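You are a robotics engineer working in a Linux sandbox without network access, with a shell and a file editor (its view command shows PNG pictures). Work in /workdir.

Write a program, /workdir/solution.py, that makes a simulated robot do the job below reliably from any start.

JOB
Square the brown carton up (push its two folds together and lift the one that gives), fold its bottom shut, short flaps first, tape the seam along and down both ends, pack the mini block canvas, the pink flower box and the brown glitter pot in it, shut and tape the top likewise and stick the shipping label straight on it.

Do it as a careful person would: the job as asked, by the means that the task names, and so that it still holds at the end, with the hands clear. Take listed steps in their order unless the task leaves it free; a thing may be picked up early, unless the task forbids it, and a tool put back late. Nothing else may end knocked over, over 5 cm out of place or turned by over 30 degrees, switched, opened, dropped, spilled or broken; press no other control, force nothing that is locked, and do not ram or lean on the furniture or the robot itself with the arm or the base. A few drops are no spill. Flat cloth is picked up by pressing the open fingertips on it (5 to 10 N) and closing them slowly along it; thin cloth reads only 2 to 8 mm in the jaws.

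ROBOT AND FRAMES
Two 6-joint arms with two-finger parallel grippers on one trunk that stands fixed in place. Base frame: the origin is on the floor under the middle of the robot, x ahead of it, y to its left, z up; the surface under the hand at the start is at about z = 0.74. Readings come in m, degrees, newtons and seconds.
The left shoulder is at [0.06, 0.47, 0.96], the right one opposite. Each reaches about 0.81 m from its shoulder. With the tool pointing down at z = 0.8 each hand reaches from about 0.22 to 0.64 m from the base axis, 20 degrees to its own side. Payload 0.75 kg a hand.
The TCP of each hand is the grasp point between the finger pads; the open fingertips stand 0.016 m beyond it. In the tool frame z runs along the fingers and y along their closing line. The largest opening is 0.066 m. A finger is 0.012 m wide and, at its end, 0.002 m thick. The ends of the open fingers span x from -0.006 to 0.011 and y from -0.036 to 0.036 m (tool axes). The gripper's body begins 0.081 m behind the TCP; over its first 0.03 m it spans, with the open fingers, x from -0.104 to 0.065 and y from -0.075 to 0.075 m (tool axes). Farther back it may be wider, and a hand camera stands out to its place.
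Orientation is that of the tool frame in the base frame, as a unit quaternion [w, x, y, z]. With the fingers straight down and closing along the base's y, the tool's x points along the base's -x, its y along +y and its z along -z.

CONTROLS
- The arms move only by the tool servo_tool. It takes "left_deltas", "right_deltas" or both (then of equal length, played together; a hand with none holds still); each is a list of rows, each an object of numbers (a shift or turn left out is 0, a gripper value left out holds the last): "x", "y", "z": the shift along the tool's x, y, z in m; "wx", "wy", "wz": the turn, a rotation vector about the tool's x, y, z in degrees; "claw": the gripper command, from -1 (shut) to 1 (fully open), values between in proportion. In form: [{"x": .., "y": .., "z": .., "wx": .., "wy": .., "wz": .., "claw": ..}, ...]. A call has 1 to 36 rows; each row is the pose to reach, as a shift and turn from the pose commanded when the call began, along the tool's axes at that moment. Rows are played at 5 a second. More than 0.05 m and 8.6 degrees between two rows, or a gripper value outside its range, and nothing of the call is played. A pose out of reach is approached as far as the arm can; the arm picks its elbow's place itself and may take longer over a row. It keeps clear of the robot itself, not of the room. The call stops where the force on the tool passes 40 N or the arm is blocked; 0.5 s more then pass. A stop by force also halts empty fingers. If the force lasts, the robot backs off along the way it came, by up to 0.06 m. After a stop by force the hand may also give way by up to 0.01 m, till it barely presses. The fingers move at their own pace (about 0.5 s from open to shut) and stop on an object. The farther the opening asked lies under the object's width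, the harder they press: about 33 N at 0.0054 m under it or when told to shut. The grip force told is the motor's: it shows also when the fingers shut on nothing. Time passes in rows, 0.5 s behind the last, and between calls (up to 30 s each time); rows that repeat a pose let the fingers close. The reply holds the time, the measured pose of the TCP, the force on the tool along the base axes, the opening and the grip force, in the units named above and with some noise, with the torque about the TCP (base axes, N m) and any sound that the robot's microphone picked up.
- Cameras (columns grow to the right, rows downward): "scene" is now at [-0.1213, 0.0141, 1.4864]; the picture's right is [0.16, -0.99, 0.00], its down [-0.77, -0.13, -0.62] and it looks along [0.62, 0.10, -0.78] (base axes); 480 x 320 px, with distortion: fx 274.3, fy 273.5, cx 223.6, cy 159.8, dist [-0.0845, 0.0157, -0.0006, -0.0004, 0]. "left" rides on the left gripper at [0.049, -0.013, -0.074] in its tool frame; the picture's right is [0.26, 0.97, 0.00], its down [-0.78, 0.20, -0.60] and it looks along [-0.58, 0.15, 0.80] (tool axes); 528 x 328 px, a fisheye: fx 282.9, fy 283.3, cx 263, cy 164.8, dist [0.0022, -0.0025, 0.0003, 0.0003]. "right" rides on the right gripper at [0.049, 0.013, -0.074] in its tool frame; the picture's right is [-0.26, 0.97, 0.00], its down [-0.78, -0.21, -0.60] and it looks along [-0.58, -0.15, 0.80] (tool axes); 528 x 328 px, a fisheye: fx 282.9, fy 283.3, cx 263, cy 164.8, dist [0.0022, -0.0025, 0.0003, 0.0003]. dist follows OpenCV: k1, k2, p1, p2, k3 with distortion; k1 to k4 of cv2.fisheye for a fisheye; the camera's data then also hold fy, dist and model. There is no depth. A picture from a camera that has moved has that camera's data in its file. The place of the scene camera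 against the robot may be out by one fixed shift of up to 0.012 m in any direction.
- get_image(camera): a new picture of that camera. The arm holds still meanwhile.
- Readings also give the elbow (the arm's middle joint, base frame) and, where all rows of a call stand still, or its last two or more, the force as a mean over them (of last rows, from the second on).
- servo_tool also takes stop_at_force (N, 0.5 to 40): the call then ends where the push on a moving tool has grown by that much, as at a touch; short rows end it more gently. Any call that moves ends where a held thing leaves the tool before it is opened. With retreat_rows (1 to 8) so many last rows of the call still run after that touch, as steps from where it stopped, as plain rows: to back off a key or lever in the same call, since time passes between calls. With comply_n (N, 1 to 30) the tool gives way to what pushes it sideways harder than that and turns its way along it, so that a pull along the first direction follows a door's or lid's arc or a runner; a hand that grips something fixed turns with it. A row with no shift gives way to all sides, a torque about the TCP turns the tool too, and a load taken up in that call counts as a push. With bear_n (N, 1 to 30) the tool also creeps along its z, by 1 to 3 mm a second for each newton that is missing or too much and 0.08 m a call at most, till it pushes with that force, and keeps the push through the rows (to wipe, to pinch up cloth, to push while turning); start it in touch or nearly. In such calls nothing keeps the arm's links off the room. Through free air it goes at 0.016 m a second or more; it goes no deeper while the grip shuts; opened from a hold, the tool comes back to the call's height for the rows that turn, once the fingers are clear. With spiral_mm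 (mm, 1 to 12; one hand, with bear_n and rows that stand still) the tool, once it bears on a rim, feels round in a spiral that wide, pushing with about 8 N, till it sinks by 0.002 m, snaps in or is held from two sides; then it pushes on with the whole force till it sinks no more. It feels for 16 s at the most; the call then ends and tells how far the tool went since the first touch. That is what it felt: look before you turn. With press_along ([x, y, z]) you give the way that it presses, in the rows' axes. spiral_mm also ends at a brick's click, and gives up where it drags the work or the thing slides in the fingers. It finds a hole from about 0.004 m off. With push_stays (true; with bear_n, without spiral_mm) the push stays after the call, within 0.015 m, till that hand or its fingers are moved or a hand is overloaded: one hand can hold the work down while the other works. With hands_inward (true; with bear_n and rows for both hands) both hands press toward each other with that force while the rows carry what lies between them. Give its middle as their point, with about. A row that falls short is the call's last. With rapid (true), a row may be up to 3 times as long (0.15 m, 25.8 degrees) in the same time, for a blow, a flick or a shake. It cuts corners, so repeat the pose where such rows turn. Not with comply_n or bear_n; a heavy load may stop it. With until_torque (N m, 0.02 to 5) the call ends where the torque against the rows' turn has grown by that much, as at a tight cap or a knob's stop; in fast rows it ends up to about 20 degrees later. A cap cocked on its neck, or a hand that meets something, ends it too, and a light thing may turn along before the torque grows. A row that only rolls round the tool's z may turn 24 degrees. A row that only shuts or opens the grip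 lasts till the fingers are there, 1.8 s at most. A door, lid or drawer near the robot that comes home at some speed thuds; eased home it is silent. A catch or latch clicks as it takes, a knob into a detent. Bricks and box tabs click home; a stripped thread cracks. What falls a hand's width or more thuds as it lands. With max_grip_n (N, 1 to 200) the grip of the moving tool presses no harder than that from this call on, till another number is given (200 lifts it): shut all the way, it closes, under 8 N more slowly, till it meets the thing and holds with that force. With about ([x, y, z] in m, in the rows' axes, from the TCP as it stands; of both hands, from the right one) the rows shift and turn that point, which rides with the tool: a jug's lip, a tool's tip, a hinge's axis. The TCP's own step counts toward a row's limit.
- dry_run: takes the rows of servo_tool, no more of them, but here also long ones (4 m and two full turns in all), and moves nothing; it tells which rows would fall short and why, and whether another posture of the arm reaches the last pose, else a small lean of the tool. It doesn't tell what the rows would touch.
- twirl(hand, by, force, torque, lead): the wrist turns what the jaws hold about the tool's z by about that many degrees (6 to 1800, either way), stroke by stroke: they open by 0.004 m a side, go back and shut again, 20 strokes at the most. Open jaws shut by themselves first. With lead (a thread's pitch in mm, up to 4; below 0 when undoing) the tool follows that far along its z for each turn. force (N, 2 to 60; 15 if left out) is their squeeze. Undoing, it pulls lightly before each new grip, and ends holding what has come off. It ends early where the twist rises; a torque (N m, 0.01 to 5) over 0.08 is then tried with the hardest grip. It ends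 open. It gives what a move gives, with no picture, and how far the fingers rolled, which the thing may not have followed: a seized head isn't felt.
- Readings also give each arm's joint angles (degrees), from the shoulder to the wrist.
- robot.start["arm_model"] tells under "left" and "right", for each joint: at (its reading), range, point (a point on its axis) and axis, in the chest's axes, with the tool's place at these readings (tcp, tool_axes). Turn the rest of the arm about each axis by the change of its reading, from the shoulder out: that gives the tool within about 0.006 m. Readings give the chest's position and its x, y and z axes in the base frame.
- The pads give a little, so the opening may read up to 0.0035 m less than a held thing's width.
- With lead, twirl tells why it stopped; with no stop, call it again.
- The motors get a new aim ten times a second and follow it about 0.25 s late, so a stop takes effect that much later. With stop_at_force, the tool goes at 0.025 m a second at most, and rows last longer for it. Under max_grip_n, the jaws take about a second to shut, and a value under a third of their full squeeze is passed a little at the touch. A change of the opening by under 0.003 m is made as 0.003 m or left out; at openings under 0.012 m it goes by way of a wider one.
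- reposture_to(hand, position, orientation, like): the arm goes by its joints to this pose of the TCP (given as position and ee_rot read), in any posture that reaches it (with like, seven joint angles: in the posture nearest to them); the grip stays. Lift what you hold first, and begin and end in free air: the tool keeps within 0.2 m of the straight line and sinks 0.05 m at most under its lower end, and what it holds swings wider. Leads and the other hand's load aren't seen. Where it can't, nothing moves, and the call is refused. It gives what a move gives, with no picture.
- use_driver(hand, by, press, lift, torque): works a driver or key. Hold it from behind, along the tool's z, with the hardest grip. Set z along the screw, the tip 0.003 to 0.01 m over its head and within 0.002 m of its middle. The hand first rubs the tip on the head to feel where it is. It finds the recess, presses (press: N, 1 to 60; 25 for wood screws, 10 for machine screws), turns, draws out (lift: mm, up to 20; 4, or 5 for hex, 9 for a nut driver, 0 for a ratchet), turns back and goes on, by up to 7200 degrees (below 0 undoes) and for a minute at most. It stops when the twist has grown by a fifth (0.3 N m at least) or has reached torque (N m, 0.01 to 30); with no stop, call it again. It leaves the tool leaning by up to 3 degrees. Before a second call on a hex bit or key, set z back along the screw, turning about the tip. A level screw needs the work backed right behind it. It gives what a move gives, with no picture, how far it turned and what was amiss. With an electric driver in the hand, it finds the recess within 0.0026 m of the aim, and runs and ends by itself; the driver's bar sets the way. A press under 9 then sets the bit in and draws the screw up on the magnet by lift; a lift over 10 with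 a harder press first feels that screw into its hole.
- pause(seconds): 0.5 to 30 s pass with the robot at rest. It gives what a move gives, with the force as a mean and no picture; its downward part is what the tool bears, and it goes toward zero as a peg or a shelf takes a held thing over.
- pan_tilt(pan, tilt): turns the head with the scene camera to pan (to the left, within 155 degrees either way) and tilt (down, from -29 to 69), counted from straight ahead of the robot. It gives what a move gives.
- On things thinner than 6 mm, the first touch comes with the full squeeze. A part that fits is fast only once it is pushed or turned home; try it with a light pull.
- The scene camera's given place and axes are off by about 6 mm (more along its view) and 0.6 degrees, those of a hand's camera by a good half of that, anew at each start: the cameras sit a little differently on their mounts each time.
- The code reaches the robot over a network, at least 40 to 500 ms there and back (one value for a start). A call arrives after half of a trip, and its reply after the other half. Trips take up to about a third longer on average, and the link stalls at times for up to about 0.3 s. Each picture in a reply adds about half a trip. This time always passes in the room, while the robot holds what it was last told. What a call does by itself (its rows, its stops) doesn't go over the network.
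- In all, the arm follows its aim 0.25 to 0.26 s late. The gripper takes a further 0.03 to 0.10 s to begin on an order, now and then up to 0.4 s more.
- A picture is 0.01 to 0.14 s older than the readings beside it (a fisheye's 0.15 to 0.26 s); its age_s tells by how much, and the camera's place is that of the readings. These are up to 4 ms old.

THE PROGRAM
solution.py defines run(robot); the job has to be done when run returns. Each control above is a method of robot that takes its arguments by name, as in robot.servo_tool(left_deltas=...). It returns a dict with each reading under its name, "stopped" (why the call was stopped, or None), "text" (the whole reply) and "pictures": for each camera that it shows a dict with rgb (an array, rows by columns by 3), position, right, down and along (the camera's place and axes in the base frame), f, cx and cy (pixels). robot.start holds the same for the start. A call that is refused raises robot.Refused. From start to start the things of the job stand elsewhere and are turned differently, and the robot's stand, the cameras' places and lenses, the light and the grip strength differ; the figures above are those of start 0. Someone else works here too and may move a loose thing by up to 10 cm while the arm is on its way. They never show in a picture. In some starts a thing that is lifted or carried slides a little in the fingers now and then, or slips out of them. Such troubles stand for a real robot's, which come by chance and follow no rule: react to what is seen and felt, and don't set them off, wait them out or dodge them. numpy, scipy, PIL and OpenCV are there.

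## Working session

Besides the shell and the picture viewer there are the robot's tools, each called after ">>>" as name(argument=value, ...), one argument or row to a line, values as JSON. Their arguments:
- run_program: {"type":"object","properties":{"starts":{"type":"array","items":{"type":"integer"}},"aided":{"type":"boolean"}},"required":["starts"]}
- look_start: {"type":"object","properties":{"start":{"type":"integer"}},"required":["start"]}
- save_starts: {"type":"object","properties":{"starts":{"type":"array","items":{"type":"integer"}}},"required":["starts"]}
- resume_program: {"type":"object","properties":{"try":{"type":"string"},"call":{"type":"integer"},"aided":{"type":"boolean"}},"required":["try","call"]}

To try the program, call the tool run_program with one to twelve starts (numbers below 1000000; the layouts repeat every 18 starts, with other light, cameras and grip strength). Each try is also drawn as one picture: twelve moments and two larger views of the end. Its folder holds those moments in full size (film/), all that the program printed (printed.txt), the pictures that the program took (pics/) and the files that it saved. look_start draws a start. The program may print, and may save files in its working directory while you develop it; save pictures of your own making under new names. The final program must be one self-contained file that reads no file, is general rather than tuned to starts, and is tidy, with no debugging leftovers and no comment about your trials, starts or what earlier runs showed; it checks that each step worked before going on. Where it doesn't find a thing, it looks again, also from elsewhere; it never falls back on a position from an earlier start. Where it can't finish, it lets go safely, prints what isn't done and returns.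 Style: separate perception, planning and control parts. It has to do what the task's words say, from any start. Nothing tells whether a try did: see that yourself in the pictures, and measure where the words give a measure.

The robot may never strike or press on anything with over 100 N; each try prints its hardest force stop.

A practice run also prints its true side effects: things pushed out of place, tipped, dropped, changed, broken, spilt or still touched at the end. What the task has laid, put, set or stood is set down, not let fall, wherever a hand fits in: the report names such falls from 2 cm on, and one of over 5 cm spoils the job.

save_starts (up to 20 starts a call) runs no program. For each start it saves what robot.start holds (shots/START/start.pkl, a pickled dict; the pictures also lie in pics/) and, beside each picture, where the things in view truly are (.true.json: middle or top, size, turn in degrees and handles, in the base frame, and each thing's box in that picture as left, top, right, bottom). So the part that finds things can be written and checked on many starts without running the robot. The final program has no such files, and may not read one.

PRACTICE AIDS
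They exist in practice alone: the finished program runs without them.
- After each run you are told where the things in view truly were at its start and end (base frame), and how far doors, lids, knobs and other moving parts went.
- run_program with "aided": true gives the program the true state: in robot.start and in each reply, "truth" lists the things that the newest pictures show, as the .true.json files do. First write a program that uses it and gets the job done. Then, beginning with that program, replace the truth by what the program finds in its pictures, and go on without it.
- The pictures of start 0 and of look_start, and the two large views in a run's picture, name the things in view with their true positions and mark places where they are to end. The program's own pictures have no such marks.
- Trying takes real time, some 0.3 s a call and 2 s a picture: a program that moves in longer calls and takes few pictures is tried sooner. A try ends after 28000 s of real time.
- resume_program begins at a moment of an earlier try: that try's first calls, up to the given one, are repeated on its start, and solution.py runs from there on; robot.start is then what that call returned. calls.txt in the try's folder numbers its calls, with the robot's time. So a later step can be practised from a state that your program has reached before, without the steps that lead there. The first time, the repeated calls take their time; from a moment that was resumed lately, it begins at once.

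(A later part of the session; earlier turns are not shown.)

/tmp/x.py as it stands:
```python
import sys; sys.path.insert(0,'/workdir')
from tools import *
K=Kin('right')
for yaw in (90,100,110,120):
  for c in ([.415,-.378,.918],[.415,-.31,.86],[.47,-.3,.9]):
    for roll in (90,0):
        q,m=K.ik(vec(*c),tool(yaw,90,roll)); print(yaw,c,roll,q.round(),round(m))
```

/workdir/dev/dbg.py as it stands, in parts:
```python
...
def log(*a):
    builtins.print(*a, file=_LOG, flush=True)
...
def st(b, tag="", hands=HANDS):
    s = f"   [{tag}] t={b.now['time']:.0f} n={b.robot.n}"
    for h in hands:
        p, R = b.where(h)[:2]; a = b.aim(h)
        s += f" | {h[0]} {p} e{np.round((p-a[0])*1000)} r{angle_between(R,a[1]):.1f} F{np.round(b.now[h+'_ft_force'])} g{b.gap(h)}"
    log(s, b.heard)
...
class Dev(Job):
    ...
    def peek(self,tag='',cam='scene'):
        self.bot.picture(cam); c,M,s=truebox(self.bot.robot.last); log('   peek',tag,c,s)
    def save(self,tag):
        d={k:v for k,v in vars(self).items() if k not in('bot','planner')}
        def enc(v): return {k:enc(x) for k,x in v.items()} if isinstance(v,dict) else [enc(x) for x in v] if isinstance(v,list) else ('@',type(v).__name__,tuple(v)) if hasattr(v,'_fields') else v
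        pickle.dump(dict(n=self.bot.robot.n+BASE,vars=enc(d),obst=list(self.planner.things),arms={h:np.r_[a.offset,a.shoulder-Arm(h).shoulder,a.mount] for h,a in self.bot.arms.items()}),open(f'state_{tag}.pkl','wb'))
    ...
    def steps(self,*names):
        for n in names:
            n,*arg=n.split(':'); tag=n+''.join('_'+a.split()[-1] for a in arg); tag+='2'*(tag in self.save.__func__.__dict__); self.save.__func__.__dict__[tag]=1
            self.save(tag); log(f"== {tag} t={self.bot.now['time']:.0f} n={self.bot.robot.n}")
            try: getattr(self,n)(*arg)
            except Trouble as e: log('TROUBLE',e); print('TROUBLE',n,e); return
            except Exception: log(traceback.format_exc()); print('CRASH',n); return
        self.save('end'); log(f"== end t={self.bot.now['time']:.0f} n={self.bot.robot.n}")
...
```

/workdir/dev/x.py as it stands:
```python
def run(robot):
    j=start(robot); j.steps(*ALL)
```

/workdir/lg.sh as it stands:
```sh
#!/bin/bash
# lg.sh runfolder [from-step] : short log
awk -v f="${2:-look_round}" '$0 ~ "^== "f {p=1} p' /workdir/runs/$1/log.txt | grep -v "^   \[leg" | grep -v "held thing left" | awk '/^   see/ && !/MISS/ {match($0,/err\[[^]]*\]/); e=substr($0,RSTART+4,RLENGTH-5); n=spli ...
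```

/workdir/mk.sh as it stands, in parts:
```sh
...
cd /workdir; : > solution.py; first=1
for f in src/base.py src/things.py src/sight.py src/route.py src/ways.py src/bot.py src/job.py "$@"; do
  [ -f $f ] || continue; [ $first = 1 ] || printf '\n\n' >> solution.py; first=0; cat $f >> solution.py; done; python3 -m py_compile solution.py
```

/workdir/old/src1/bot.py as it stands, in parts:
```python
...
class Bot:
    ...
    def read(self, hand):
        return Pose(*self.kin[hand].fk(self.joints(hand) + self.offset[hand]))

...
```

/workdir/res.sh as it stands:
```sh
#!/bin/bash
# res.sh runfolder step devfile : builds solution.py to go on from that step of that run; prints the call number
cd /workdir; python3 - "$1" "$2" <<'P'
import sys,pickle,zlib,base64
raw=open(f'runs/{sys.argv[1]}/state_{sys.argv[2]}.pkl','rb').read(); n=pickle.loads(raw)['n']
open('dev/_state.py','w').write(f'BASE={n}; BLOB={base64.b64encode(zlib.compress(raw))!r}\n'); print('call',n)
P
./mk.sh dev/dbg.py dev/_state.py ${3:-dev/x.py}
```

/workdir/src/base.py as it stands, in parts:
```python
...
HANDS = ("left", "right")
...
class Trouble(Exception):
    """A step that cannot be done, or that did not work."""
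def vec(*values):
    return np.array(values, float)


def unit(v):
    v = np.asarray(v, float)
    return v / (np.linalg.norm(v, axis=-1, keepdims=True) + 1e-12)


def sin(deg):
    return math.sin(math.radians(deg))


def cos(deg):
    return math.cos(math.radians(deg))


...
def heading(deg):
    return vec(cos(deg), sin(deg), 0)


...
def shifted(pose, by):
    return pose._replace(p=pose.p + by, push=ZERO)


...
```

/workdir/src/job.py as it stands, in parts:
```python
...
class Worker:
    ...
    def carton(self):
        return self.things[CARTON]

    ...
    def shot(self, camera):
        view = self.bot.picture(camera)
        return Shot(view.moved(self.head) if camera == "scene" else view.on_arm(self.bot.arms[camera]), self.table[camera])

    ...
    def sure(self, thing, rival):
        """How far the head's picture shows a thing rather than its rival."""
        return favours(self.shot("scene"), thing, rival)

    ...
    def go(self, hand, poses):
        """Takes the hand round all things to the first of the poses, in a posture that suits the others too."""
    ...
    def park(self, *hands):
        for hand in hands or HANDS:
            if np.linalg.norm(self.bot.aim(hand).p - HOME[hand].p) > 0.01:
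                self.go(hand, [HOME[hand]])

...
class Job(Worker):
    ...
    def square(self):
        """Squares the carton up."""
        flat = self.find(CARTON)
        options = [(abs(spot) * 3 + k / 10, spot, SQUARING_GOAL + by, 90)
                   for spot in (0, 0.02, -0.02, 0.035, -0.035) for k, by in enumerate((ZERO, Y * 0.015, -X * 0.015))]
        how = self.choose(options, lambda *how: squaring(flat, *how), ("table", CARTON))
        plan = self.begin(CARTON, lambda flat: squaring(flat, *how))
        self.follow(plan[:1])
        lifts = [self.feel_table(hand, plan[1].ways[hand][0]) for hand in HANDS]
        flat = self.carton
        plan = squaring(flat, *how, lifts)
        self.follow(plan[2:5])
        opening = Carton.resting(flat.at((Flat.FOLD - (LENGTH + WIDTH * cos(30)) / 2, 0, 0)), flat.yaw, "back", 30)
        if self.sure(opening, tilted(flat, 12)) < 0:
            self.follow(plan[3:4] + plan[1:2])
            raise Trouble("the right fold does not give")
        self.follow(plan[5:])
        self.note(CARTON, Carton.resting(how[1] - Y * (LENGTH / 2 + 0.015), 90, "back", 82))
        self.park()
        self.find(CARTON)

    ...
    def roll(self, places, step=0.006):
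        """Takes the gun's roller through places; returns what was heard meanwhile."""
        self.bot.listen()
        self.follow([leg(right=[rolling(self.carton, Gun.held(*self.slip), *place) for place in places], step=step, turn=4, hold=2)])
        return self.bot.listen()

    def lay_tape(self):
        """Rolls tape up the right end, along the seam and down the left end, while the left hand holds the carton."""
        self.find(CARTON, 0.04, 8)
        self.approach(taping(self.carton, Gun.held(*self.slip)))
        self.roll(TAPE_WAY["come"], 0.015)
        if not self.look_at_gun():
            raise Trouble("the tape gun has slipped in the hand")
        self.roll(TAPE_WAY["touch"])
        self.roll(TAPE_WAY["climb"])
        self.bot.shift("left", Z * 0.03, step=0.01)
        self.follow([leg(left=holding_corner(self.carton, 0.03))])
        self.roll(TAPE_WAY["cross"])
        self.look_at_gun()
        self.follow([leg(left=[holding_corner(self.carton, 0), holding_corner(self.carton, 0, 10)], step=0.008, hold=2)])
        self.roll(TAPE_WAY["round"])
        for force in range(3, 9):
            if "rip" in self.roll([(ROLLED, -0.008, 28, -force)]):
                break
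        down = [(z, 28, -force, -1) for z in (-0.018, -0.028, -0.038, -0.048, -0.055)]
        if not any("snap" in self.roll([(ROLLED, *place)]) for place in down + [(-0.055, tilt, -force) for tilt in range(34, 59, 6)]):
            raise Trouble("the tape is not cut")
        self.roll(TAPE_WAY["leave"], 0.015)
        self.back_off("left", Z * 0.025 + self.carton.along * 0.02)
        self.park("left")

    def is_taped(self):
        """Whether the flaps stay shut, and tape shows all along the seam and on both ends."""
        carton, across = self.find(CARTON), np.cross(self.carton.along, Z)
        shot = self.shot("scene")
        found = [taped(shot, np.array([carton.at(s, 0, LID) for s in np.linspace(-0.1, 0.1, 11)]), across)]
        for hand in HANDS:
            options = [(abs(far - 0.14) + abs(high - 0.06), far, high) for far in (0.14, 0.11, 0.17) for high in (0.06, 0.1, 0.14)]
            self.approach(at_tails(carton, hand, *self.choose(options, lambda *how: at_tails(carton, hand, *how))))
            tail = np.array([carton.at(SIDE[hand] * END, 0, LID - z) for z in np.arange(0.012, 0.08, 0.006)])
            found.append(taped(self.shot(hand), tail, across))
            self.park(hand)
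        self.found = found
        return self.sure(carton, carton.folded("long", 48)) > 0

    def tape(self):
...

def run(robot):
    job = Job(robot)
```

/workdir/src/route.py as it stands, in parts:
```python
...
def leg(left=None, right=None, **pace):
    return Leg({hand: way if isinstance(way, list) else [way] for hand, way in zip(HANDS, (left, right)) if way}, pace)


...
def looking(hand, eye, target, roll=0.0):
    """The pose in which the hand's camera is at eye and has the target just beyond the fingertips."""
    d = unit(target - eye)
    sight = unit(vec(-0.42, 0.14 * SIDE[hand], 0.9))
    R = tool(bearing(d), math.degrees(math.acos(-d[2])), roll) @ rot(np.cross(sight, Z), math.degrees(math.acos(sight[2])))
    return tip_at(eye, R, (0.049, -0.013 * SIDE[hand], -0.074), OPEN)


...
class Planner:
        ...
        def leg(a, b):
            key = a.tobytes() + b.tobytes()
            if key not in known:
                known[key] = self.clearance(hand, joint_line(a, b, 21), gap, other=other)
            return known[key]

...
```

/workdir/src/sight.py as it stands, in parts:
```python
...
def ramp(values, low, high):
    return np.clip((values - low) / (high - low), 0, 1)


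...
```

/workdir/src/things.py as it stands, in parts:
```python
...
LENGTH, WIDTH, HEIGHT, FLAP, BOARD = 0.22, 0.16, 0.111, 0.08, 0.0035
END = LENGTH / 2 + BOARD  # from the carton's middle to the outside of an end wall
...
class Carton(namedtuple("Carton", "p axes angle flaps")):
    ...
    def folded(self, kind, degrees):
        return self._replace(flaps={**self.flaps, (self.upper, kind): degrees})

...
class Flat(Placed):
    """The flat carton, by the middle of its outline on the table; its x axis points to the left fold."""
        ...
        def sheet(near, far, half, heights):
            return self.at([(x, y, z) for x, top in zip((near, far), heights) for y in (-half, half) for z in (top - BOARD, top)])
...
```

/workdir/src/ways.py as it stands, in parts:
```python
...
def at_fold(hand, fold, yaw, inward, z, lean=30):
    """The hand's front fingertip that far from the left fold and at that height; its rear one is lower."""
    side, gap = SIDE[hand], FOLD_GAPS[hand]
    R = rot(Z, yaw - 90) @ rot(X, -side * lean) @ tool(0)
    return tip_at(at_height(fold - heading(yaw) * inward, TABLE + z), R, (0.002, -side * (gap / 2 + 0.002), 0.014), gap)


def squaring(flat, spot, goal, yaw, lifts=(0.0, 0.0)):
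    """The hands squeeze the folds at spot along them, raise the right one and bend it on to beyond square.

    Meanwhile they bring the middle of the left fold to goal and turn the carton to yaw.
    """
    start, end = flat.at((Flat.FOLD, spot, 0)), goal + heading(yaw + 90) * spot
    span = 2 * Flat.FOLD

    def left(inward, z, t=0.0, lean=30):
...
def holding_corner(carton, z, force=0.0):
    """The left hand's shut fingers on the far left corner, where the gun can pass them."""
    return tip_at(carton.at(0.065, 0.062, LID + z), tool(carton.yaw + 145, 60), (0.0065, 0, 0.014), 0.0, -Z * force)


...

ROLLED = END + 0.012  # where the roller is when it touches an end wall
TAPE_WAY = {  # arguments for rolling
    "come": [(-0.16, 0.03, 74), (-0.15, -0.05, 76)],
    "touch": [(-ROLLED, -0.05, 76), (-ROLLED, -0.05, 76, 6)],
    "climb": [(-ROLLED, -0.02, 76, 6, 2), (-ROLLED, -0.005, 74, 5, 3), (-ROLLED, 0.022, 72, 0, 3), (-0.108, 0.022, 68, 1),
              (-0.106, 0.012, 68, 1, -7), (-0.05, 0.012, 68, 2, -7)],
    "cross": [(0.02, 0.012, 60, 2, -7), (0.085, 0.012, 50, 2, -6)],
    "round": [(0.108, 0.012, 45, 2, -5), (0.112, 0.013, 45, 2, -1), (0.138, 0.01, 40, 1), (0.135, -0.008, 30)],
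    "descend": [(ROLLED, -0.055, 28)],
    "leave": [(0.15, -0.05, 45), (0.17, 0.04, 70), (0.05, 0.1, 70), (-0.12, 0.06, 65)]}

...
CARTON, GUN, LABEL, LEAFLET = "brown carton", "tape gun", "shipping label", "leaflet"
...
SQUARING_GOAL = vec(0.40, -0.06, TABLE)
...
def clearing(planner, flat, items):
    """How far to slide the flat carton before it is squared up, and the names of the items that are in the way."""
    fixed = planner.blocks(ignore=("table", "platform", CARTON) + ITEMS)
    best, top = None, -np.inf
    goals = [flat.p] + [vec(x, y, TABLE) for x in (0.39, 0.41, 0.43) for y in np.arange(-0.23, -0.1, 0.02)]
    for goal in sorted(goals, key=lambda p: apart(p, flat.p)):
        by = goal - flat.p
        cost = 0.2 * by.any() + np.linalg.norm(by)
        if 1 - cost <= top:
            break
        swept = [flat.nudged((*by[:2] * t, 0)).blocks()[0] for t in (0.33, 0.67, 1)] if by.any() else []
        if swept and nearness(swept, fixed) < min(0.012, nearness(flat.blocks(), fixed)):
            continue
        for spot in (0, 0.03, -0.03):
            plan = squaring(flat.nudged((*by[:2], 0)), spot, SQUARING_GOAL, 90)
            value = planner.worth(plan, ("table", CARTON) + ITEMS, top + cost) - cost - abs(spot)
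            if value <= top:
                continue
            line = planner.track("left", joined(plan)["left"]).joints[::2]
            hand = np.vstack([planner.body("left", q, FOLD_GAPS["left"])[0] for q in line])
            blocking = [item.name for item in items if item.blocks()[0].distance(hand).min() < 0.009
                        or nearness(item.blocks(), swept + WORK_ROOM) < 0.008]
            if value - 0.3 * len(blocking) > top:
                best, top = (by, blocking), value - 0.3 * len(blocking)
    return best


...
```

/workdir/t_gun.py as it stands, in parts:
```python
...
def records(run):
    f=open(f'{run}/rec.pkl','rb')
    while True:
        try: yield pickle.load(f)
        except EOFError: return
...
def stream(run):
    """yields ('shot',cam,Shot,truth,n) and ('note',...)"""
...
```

```bash
cd /workdir
./lg.sh 077_start0 square; echo; ./lg.sh 077_start6 make_room 130
```

```text
== square t=108 n=64
   choose 0.03 [0, array([ 0.4 , -0.06,  0.74]), 90] 0s
   sure -0.47  bw=173 lw=7 rw=7
TROUBLE the right fold does not give

== make_room t=90 n=49
== square t=90 n=53
   choose 0.87 [0, array([ 0.4 , -0.06,  0.74]), 90] 0s
   sure 0.12  bw=167 lw=13 rw=13
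   see n=84 carton [ 0.401 -0.176] 90 s0.83 err[ 2.  6. -0.] 1 tilt3 bw=99 lw=81 rw=81
== turn_up_bottom t=150 n=84
   see n=85 carton [ 0.401 -0.176] 90 s0.83 err[ 2.  6. -0.] 1 tilt3 bw=99 lw=81 rw=81
   choose 0.02 [[0.385, -0.195, 112], 10] 2s
   see n=86 carton [ 0.401 -0.176] 90 s0.83 err[ 2.  6. -0.] 1 tilt3 bw=99 lw=81 rw=81
   see n=91 carton [ 0.401 -0.176] 90 s0.83 err[3. 6. 0.] 1 tilt2 bw=99 lw=81 rw=81
   recognised n=103 bottom [ 0.385 -0.197] 111 err[ 3.  3. -1.] 0 tilt0 bw=90 rw=90
== fold_short_flaps t=196 n=103
== fold_long_flaps t=263 n=133
   sure 0.58  bBf=48 bw=90 fBf=45 lBf=97 lw=90 rBf=98 rw=90
== tape t=287 n=145
   gun slip [-0.  0.  1.] true lean 1 [-3. -5. -0.]
   roll [-0.15 -0.05 76.  ] -> [-148.    5.  -46.] [-2. -1. -3.] 
   gun slip [1. 0. 1.] true lean 0 [1. 1. 3.]
   roll [-0.126 -0.05  76.     6.   ] -> [-118.    3.  -48.] [ -6. -10.  -7.]  rip
   roll [-0.05   0.012 68.     2.    -7.   ] -> [-45.  -0.  13.] [-2. -6.  2.]  rip, rip, rip rip
   roll [ 0.085  0.012 50.     2.    -6.   ] -> [92.  0. 12.] [ -1. -10.   0.]  rip, rip, rip, rip
   gun slip [-1.  0. -1.] true lean -0 [ 3.  2. -3.]
   roll [ 0.135 -0.008 30.   ] -> [135.   0.  -7.] [  0. -17.  -5.]  rip
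   roll [ 0.126 -0.008 28.    -3.   ] -> [127.  -3.  -7.] [ 1. 27. -6.]  rip
   roll [ 0.126 -0.018 28.    -3.    -1.   ] -> [127.  -3. -16.] [-2.  4.  0.] 
   roll [ 0.126 -0.028 28.    -3.    -1.   ] -> [127.  -3. -26.] [-1.  3.  1.]  rip
   roll [ 0.126 -0.038 28.    -3.    -1.   ] -> [127.  -3. -36.] [-2.  4. -0.]  rip
   roll [ 0.126 -0.048 28.    -3.    -1.   ] -> [127.  -2. -46.] [-3.  4.  0.] 
   roll [ 0.126 -0.055 28.    -3.    -1.   ] -> [127.  -2. -53.] [-2.  4.  0.] 
   roll [ 0.126 -0.055 34.    -3.   ] -> [125.  -4. -53.] [-1. 24. -6.] 
   roll [ 0.126 -0.055 40.    -3.   ] -> [124.  -4. -52.] [-0. 21. -5.] 
   roll [ 0.126 -0.055 46.    -3.   ] -> [123.  -3. -53.] [ 1. 19. -6.] 
   roll [ 0.126 -0.055 52.    -3.   ] -> [125.  -3. -52.] [-1. 20. -4.]  snap
   roll [-0.12  0.06 65.  ] -> [-119.    3.   62.] [7. 9. 1.] 
   gun slip [ 1.  1. -0.] true lean 2 [-1. -7. -1.]
   see n=202 pe gun [ 0.478 -0.478] -7 s0.68 err[5. 6. 0.] 0
   choose 1.0 [0.14, 0.06] 0s
   choose 1.0 [0.14, 0.06] 0s
   sure 0.82  bBf=91 bw=90 fBf=91 lBf=99 rBf=99 rw=90
   tape [68 64 64 63 64 61 63 64 62 63 64] [85 82 80 54 52 53 54 55 55  1  0  0] [82 85 79 65 67 68 67 65 56  0  0  1]
== turn_up_top t=435 n=213
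   choose 0.17 [[0.42, -0.19, 98], 16] 1s
   recognised n=231 front [ 0.42  -0.189] 98 err[2. 5. 0.] 1 tilt0 bBf=91 bw=90 fBf=91 rBf=98 rw=90
   choose 0.4 [[0.385, -0.195, 112], 13] 1s
   recognised n=250 top [ 0.384 -0.195] 112 err[1. 4. 2.] 1 tilt0 bBf=91 bw=90 fBf=91 rBf=98 rw=90
== pack_canvas t=521 n=250
== pack_box t=589 n=282
== pack_pot t=652 n=311
== fold_short_flaps2 t=711 n=340
== fold_long_flaps2 t=781 n=372
   sure 0.90  bBf=90 btf=45 bw=90 ftf=47 ltf=98 lw=90 rBf=90 rtf=98 rw=90
== tape2 t=806 n=384
   !! call 393 STOP short
   gun slip [ 3. -0.  0.] true lean -0 [-2. -5.  1.]
   roll [-0.15 -0.05 76.  ] -> [-153.   -1.  -50.] [-0.  1.  1.] 
   gun slip [ 5. -1.  1.] true lean -1 [4. 0. 5.]
   roll [-0.126 -0.05  76.     6.   ] -> [-116.    1.  -51.] [-4. -9. -2.]  rip
   roll [-0.05   0.012 68.     2.    -7.   ] -> [-43.  -1.   8.] [-2. -5.  4.]  rip, rip, rip rip
   roll [ 0.085  0.012 50.     2.    -6.   ] -> [95. -2.  6.] [ -1. -13.   1.]  rip, rip, rip, rip
   gun slip [ 3. -0.  1.] true lean -1 [ 5.  2. -1.]
   roll [ 0.135 -0.008 30.   ] -> [137.  -2. -11.] [ -1. -21.  -3.]  rip
   roll [ 0.126 -0.008 28.    -3.   ] -> [122.  -4. -10.] [  1.  26. -10.] 
   roll [ 0.126 -0.008 28.    -4.   ] -> [120.  -5.  -8.] [ 1. 21. -9.] 
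   roll [ 0.126 -0.008 28.    -5.   ] -> [118.  -5.  -8.] [ 0. 19. -9.] 
   roll [ 0.126 -0.008 28.    -6.   ] -> [113.  -5.  -5.] [-1.  8. -8.] 
   roll [ 0.126 -0.008 28.    -7.   ] -> [110.  -5.  -3.] [-1. -0. -9.]  rip
   roll [ 0.126 -0.018 28.    -7.    -1.   ] -> [109.  -4. -14.] [-2.  1. -0.] 
   roll [ 0.126 -0.028 28.    -7.    -1.   ] -> [109.  -3. -25.] [-2.  3.  0.] 
   roll [ 0.126 -0.038 28.    -7.    -1.   ] -> [109.  -3. -35.] [-2.  4.  1.] 
   roll [ 0.126 -0.048 28.    -7.    -1.   ] -> [108.  -4. -46.] [-2. -6. -2.] 
   roll [ 0.126 -0.055 28.    -7.    -1.   ] -> [108.  -4. -51.] [-2. -4. -1.] 
   roll [ 0.126 -0.055 34.    -7.   ] -> [105.  -3. -49.] [ 0. 25. -9.] 
   roll [ 0.126 -0.055 40.    -7.   ] -> [103.  -4. -50.] [-0. 22. -9.]  snap
   roll [-0.12  0.06 65.  ] -> [-119.   -0.   57.] [ 8.  9. -2.] 
   gun slip [ 9. -1. -1.] true lean -2 [ 4. -6.  3.]
   see n=442 pe gun [ 0.472 -0.396] -6 s0.71 err[4. 6. 0.] -0
   choose 1.0 [0.14, 0.06] 0s
   choose 1.0 [0.14, 0.06] 0s
   sure -0.26  btf=91 bw=90 ftf=91 ltf=98 lw=90 rtf=98 rw=90
   tape [67 65 65 64 62 63 62 63 61 63 65] [76 72 58 49 49 41  1 -1 26 27 27 26] [90 90 84 65 62 59 56 51 45 35 34 32]
TROUBLE the tape is not all on
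```

View /workdir/runs/077_start6/film.png

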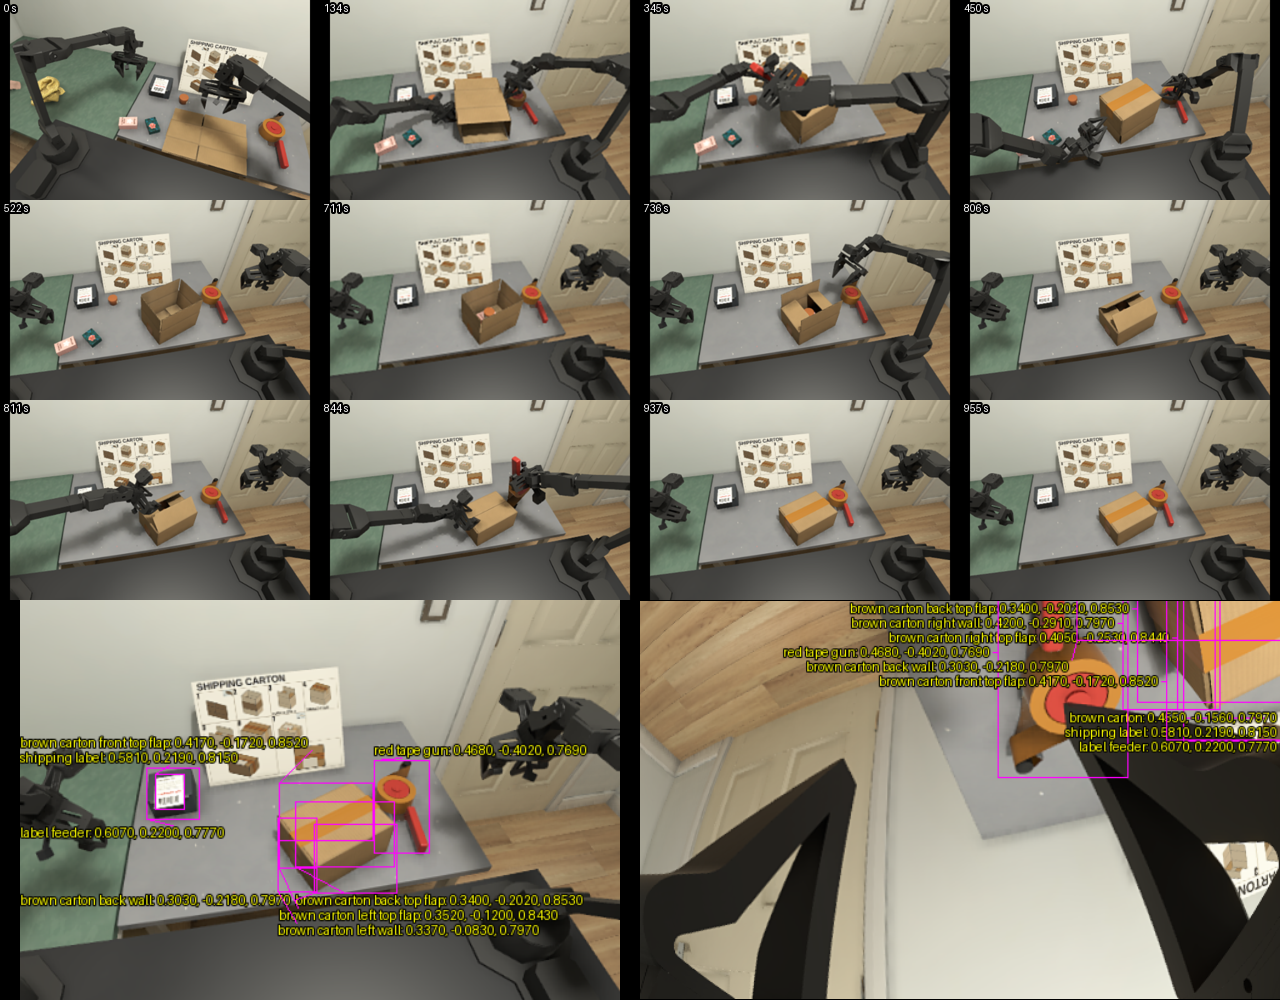

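```bash
cd /workdir && python3 - <<'P'
from t_gun import *
best=[]
for run in ('runs/077_start6','runs/077_start0'):
  for e in stream(run):
    if e[0]=='shot' and e[1]!='scene' and 'carton leaflet' in e[3]:
        b=e[3]['carton leaflet']['box']; best.append(((b[2]-b[0])*(b[3]-b[1]),e[2]))
best.sort(key=lambda b:-b[0]); sheet([b[1]().view.rgb for b in best[:4]],2,1.3)
P
```

```text
Traceback (most recent call last):
  File "<stdin>", line 6, in <module>
KeyError: 'box'
```

View /workdir/v/a.png

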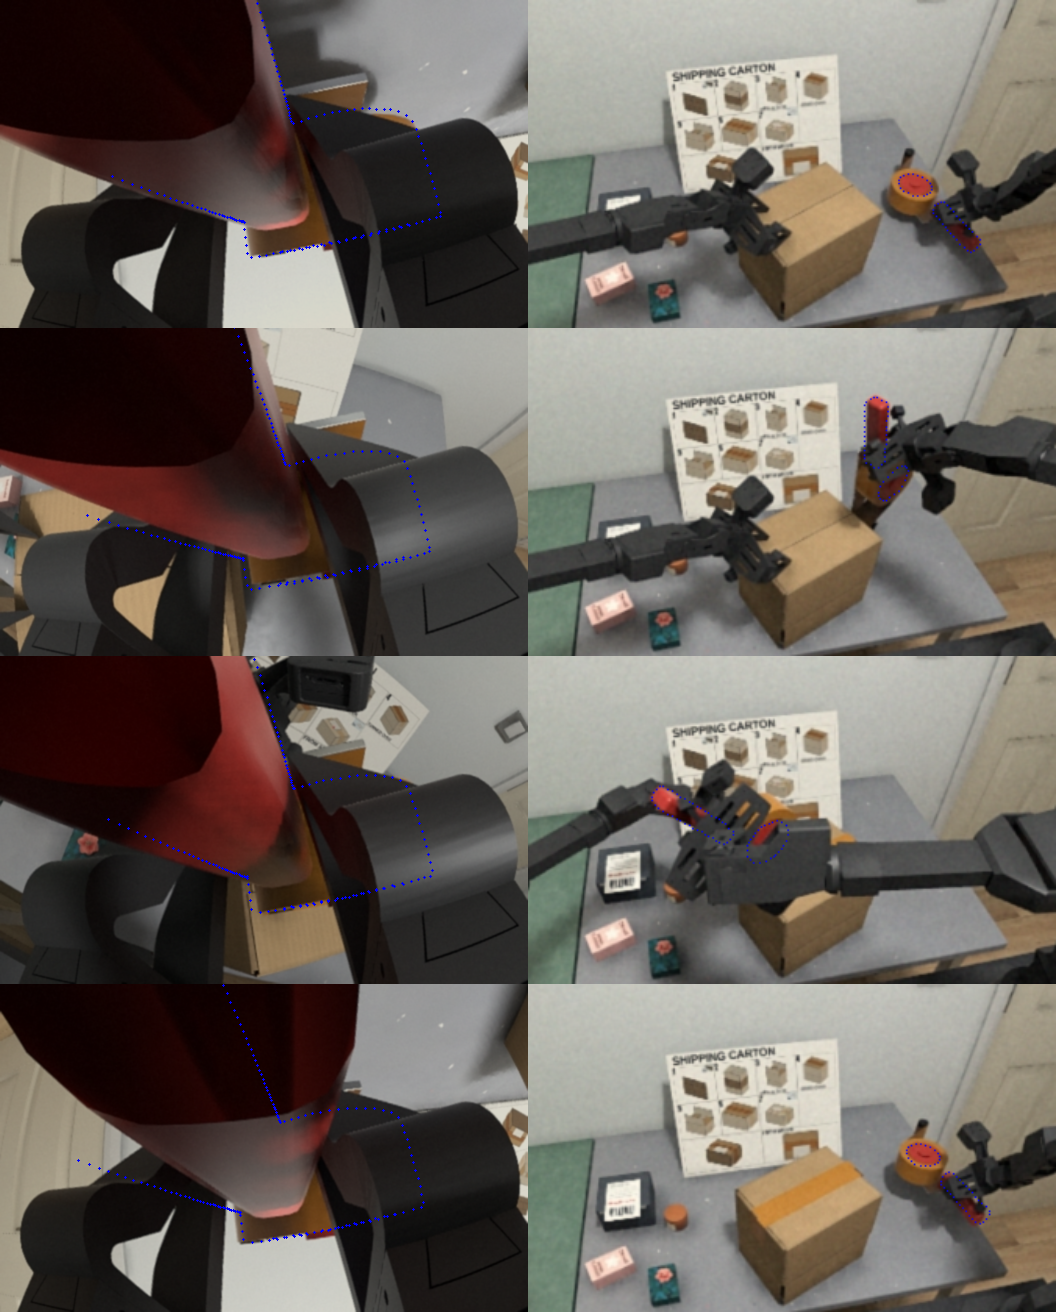

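```bash
cd /workdir && python3 - <<'P'
s=open('src/ways.py').read()
a=s.index('def squaring('); b=s.index('NEXT_UP')
s=s[:a]+'''def squaring(flat, spot, goal, lifts=(0.0, 0.0), squeeze=19.0):
    """The hands squeeze the folds at spot along them, raise the right one and bend it on to beyond square.

    Meanwhile they bring the middle of the left fold to goal and turn the carton to face the robot.
    """
    start, end = flat.at((Flat.FOLD, spot, 0)), goal - X * spot
    span = 2 * Flat.FOLD

    def at(hand, inward, z, t=0.0, lean=30, push=(0.0, 0.0)):
        yaw = flat.yaw + (90 - flat.yaw) * t
        pose = at_fold(hand, start + (end - start) * t, yaw, inward, z + lifts[HANDS.index(hand)], lean)
        return pose._replace(push=Z * push[1] - heading(yaw) * push[0])

    def fold(angle):
        return vec(LENGTH + WIDTH * cos(angle), WIDTH * sin(angle))

    def opening(*angles):
        left, right = [], []
        for angle in angles:
            t, p = ramp(angle, 30, 80), fold(angle)
            push = unit(p) * np.interp(angle, (0, 35, 90), (squeeze, squeeze * 0.85, 7))
            z = np.interp(angle, (12, 20, 30, 80, 95), (0.0035, 0.010, 0.019, 0.019, 0.014))
            left.append(at("left", 0.001, z, t, np.interp(angle, (55, 85), (30, 42)), (push[0], 0)))
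            right.append(at("right", p[0] - 0.001, max(0.0085, BOARD + p[1] - 0.006 * t), t, 30, -push))
        return leg(left, right, step=0.006 if angles[-1] < 20 else 0.012, hold=2)

    def bending(angle, press):
        p = fold(angle) - vec(cos(angle), sin(angle)) * press
        return at("right", p[0], BOARD + p[1], 1, np.interp(angle, (100, 140), (30, 10)))

    clear = at("left", 0.004, 0.014, 1, 42)
    return [leg(at("left", -0.012, 0.06), at("right", span + 0.012, 0.06)),
            leg(at("left", -0.009, 0.0045), at("right", span + 0.009, 0.00975), step=0.012, hold=2),
            leg(at("left", 0.001, 0.0035), at("right", span - 0.001, 0.0085), step=0.003),
            opening(0, 0, 4, 8, 12), opening(20, 25, 30), opening(*range(35, 96, 5)),
            leg(right=bending(100, 0.01), step=0.008),
            leg(left=[clear, shifted(clear, (Y + Z) * 0.04), shifted(clear, Y * 0.15 + Z * 0.2)]),
            leg(right=[bending(a, 0.008) for a in range(100, 141, 4)], step=0.012, hold=3),
            leg(right=[bending(a, -0.003) for a in range(140, 99, -4)] + [bending(90, -0.03)], step=0.012),
            leg(right=at("right", LENGTH + 0.07, WIDTH + 0.06, 1))]


'''+s[b:]
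s=s.replace('spot, SQUARING_GOAL, 90)','spot, SQUARING_GOAL)')
s=s.replace('''    "come": [(-0.16, 0.03, 74), (-0.15, -0.05, 76)],
    "touch": [(-ROLLED, -0.05, 76), (-ROLLED, -0.05, 76, 6)],''','''    "come": [(-0.16, 0.03, 74), (-0.15, -0.053, 76)],
    "touch": [(-ROLLED, -0.053, 76), (-ROLLED, -0.053, 76, 6)],''')
s=s.replace('''    "descend": [(ROLLED, -0.055, 28)],
''','''    "descend": [(ROLLED, -0.008, 28), (ROLLED, -0.008, 28, -4.5), (ROLLED, -0.008, 28, -4.5), (ROLLED, TAIL, 28, -4.5, -1)],
''').replace('ROLLED = END + 0.012 ','TAIL = -0.064\nROLLED = END + 0.012 ')
open('src/ways.py','w').write(s)
s=open('src/job.py').read()
s=s.replace('SQUARING_GOAL + by, 90)','SQUARING_GOAL + by)')
a=s.index('        for force in range(3, 9):'); b=s.index('            raise Trouble("the tape is not cut")')
s=s[:a]+'''        cutting = [TAPE_WAY["descend"]] + [[(ROLLED, TAIL, tilt, -4.5)] for tilt in range(36, 61, 6)]
        if not any("snap" in self.roll(places) for places in cutting):
'''+s[b:]
s=s.replace('''        self.found = found
        return self.sure(carton, carton.folded("long", 48)) > 0
''','''        self.found = found
        return found[0].min() > 0.2 and min(found[1][:5].min(), found[2][:5].min()) > 0.2
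''')
s=s.replace("holding_corner(self.carton, 0, 10)]","holding_corner(self.carton, 0, 14 if self.carton.up == \"top\" else 10)]")
open('src/job.py','w').write(s)
open('dev/x.py','w').write('''def run(robot):
    j=start(robot); L=j.things[LEAFLET]
    for y in (.09,-.09):
        j.go('right',[looking('right',L.at((-.13,y,.2)),L.at((.04,y,.11)))]); j.shot('right')
    j.park()
    f=j.follow
    def follow(plan,**k):
        for l in plan:
            f([l],**k)
            if len(l.ways)==2: st(j.bot,'leg'); j.peek()
    j.follow=follow
    j.steps('square')
''')
P
./res.sh 077_start0 square
```

```text
call 64
```

>>> resume_program(
  try="077_start0",
  call=64,
  aided=true,
)

```text
start 0: the program crashed; ended at 119 s after 5 calls; force stops 0; side effects: none; picture: runs/078_start0/film.png
truly, at the start (base frame, m): brown carton middle [0.422, -0.118, 0.742], turned -86.0 degrees; mini block canvas middle [0.333, 0.07, 0.757], turned -72.0 degrees; brown carton inside top [0.373, -0.122, 0.823], turned -86.0 degrees; pink flower box middle [0.364, 0.203, 0.757], turned -141.0 degrees; brown glitter pot middle [0.497, 0.037, 0.76], turned -92.0 degrees; shipping label middle [0.49, 0.184, 0.815], turned -94.0 degrees; label feeder middle [0.516, 0.182, 0.777], turned -94.0 degrees; brown carton back bottom flap middle [0.339, -0.285, 0.751], turned to 0.0 degrees (shut 90.0, open 0.0); brown carton left bottom flap middle [0.328, -0.095, 0.748], turned to 0.0 degrees (shut 90.0, open 0.0); brown carton back wall middle [0.435, -0.278, 0.751], turned to 178.0 degrees (shut 90.0, open 0.0); brown carton left wall middle [0.42, -0.088, 0.748], turned to 2.0 degrees (shut 90.0, open 0.0); brown carton front bottom flap middle [0.326, -0.125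, 0.742], turned to 0.0 degrees (shut 90.0, open 0.0); brown carton back top flap middle [0.531, -0.27, 0.751], turned to 0.0 degrees (shut 90.0, open 0.0); brown carton left top flap middle [0.512, -0.081, 0.748], turned to 0.0 degrees (shut 90.0, open 0.0); brown carton front top flap middle [0.518, -0.111, 0.742], turned to 0.0 degrees (shut 90.0, open 0.0); carton leaflet middle [0.728, -0.132, 0.873], turned -94.0 degrees
truly, at the end (base frame, m): brown carton middle [0.425, -0.131, 0.742], turned -85.0 degrees; mini block canvas middle [0.333, 0.07, 0.757], turned -72.0 degrees; brown carton inside top [0.375, -0.135, 0.823], turned -85.0 degrees; pink flower box middle [0.364, 0.203, 0.757], turned -141.0 degrees; brown glitter pot middle [0.497, 0.037, 0.76], turned -92.0 degrees; shipping label middle [0.49, 0.184, 0.815], turned -94.0 degrees; brown carton right bottom flap middle [0.348, -0.328, 0.745], turned to -0.0 degrees (shut 90.0, open 0.0); label feeder middle [0.516, 0.182, 0.777], turned -94.0 degrees; brown carton back bottom flap middle [0.342, -0.298, 0.751], turned to 0.0 degrees (shut 90.0, open 0.0); red tape gun middle [0.531, -0.47, 0.769], turned -4.0 degrees; brown carton right wall middle [0.44, -0.32, 0.745], turned to 2.0 degrees (shut 90.0, open 0.0); brown carton back wall middle [0.438, -0.29, 0.751], turned to 178.0 degrees (shut 90.0, open 0.0); brown carton back top flap middle [0.534, -0.282, 0.751], turned to 0.0 degrees (shut 90.0, open 0.0)
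truly, parts that move: brown carton back bottom flap turns from 90 (shut) to 0 (open) degrees: 0 at the start, 0 to 0 on the way, 0 at the end; brown carton left bottom flap turns from 90 (shut) to 0 (open) degrees: 0 at the start, 0 to 0 on the way, 0 at the end; brown carton back wall turns from 90 (shut) to 0 (open) degrees: 178 at the start, 178 to 178 on the way, 178 at the end; brown carton left wall turns from 90 (shut) to 0 (open) degrees: 2 at the start, 2 to 2 on the way, 2 at the end; brown carton front bottom flap turns from 90 (shut) to 0 (open) degrees: 0 at the start, 0 to 0 on the way, 0 at the end; brown carton back top flap turns from 90 (shut) to 0 (open) degrees: 0 at the start, 0 to 0 on the way, 0 at the end; brown carton left top flap turns from 90 (shut) to 0 (open) degrees: 0 at the start, 0 to 0 on the way, 0 at the end; brown carton front top flap turns from 90 (shut) to 0 (open) degrees: 0 at the start, 0 to 0 on the way, 0 at the end
Traceback (most recent call last):
  File "solution.py", line 2140, in run
    j.steps('square')
    ~~~~~~~^^^^^^^^^^
  File "solution.py", line 2113, in steps
    self.save(tag); log(f"== {tag} t={self.bot.now['time']:.0f} n={self.bot.robot.n}")
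    ~~~~~~~~~^^^^^
  File "solution.py", line 2103, in save
    pickle.dump(dict(n=self.bot.robot.n+BASE,vars=enc(d),obst=list(self.planner.things),arms={h:np.r_[a.offset,a.shoulder-Arm(h).shoulder,a.mount] for h,a in self.bot.arms.items()}),open(f'state_{tag}.pkl','wb'))
    ~~~~~~~~~~~^^^^^^^^^^^^^^^^^^^^^^^^^^^^^^^^^^^^^^^^^^^^^^^^^^^^^^^^^^^^^^^^^^^^^^^^^^^^^^^^^^^^^^^^^^^^^^^^^^^^^^^^^^^^^^^^^^^^^^^^^^^^^^^^^^^^^^^^^^^^^^^^^^^^^^^^^^^^^^^^^^^^^^^^^^^^^^^^^^^^^^^^^^^^^^^^^^^^^
AttributeError: Can't get local object 'run.<locals>.follow'
```

```bash
cd /workdir && sed -i "s/if k not in('bot','planner')}/if k not in('bot','planner') and not callable(v)}/" dev/dbg.py && sed -i '/for y in/,/j.park()/d' dev/x.py && ./res.sh 077_start0 square && python3 - <<'P'
from t_gun import *
sheet([o['pictures']['right']['rgb'] for n,k,o in records('runs/078_start0') if n=='get_image'],2,1.4)
P
```

```text
call 64
```

View /workdir/v/a.png

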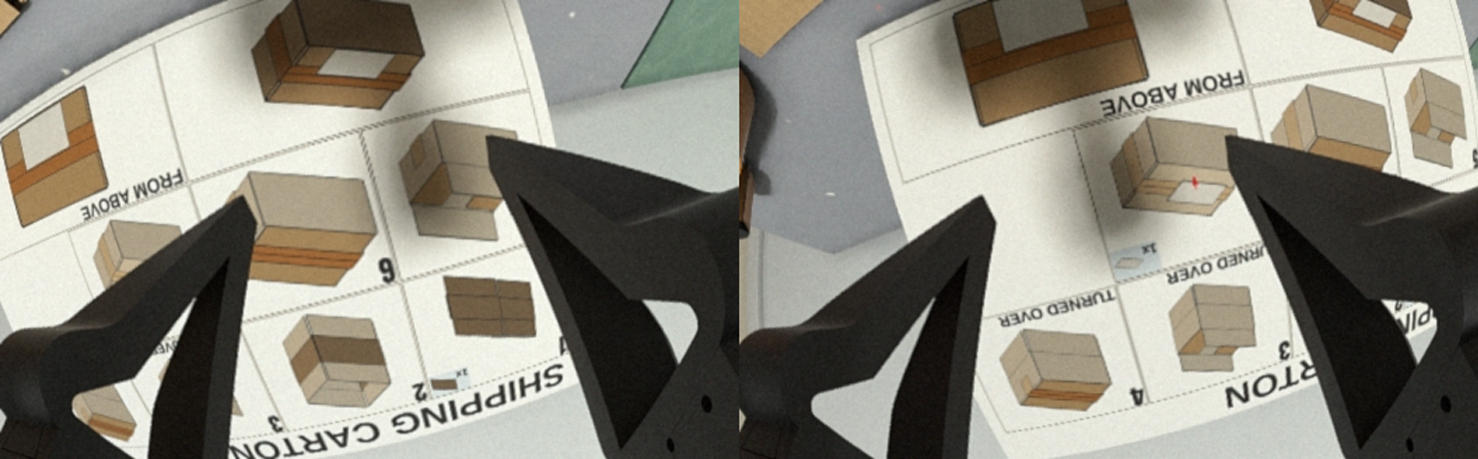

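>>> resume_program(
  try="077_start0",
  call=64,
  aided=true,
)

```text
start 0: the program ran to its end; ended at 162 s after 39 calls; force stops 0; side effects: none; picture: runs/079_start0/film.png
truly, at the start (base frame, m): brown carton middle [0.422, -0.118, 0.742], turned -86.0 degrees; mini block canvas middle [0.333, 0.07, 0.757], turned -72.0 degrees; brown carton inside top [0.373, -0.122, 0.823], turned -86.0 degrees; pink flower box middle [0.364, 0.203, 0.757], turned -141.0 degrees; brown glitter pot middle [0.497, 0.037, 0.76], turned -92.0 degrees; shipping label middle [0.49, 0.184, 0.815], turned -94.0 degrees; label feeder middle [0.516, 0.182, 0.777], turned -94.0 degrees; brown carton back bottom flap middle [0.339, -0.285, 0.751], turned to 0.0 degrees (shut 90.0, open 0.0); brown carton left bottom flap middle [0.328, -0.095, 0.748], turned to 0.0 degrees (shut 90.0, open 0.0); brown carton back wall middle [0.435, -0.278, 0.751], turned to 178.0 degrees (shut 90.0, open 0.0); brown carton left wall middle [0.42, -0.088, 0.748], turned to 2.0 degrees (shut 90.0, open 0.0); brown carton front bottom flap middle [0.326, -0.125, 0.742], turned to 0.0 degrees (shut 90.0, open 0.0); brown carton back top flap middle [0.531, -0.27, 0.751], turned to 0.0 degrees (shut 90.0, open 0.0); brown carton left top flap middle [0.512, -0.081, 0.748], turned to 0.0 degrees (shut 90.0, open 0.0); brown carton front top flap middle [0.518, -0.111, 0.742], turned to 0.0 degrees (shut 90.0, open 0.0); carton leaflet middle [0.728, -0.132, 0.873], turned -94.0 degrees
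truly, at the end (base frame, m): brown carton middle [0.401, -0.166, 0.742], turned -90.0 degrees; mini block canvas middle [0.333, 0.07, 0.757], turned -72.0 degrees; pink flower box middle [0.364, 0.203, 0.757], turned -141.0 degrees; brown glitter pot middle [0.497, 0.037, 0.76], turned -92.0 degrees; shipping label middle [0.49, 0.184, 0.815], turned -94.0 degrees; brown carton right bottom flap middle [0.308, -0.288, 0.822], turned to 0.0 degrees (shut 90.0, open 0.0); brown carton right wall middle [0.401, -0.289, 0.823], turned to 81.9 degrees (shut 90.0, open 0.0); label feeder middle [0.516, 0.182, 0.777], turned -94.0 degrees; brown carton back bottom flap middle [0.305, -0.187, 0.904], turned to 0.0 degrees (shut 90.0, open 0.0); brown carton right top flap middle [0.493, -0.289, 0.822], turned to 0.0 degrees (shut 90.0, open 0.0); brown carton back wall middle [0.401, -0.188, 0.904], turned to 98.1 degrees (shut 90.0, open 0.0); red tape gun middle [0.53, -0.47, 0.769], turned 0.0 degrees; brown carton back top flap middle [0.498, -0.189, 0.904], turned to 0.0 degrees (shut 90.0, open 0.0); brown carton left bottom flap middle [0.31, -0.064, 0.823], turned to -0.0 degrees (shut 90.0, open 0.0); brown carton left wall middle [0.402, -0.065, 0.823], turned to 81.9 degrees (shut 90.0, open 0.0); brown carton front bottom flap middle [0.305, -0.165, 0.742], turned to 0.9 degrees (shut 90.0, open 0.0)
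truly, parts that move: brown carton back bottom flap turns from 90 (shut) to 0 (open) degrees: 0 at the start, 0 to 0 on the way, 0 at the end; brown carton left bottom flap turns from 90 (shut) to 0 (open) degrees: 0 at the start, 0 to 0 on the way, -0 at the end; brown carton back wall turns from 90 (shut) to 0 (open) degrees: 178 at the start, 45 to 178 on the way, 98.1 at the end; brown carton left wall turns from 90 (shut) to 0 (open) degrees: 2 at the start, 2 to 135 on the way, 81.9 at the end; brown carton front bottom flap turns from 90 (shut) to 0 (open) degrees: 0 at the start, 0 to 0.9 on the way, 0.9 at the end; brown carton back top flap turns from 90 (shut) to 0 (open) degrees: 0 at the start, 0 to 0 on the way, 0 at the end; brown carton left top flap turns from 90 (shut) to 0 (open) degrees: 0 at the start, 0 to 0 on the way, -0 at the end; brown carton front top flap turns from 90 (shut) to 0 (open) degrees: 0 at the start, 0 to 0.6 on the way, 0.5 at the end
```

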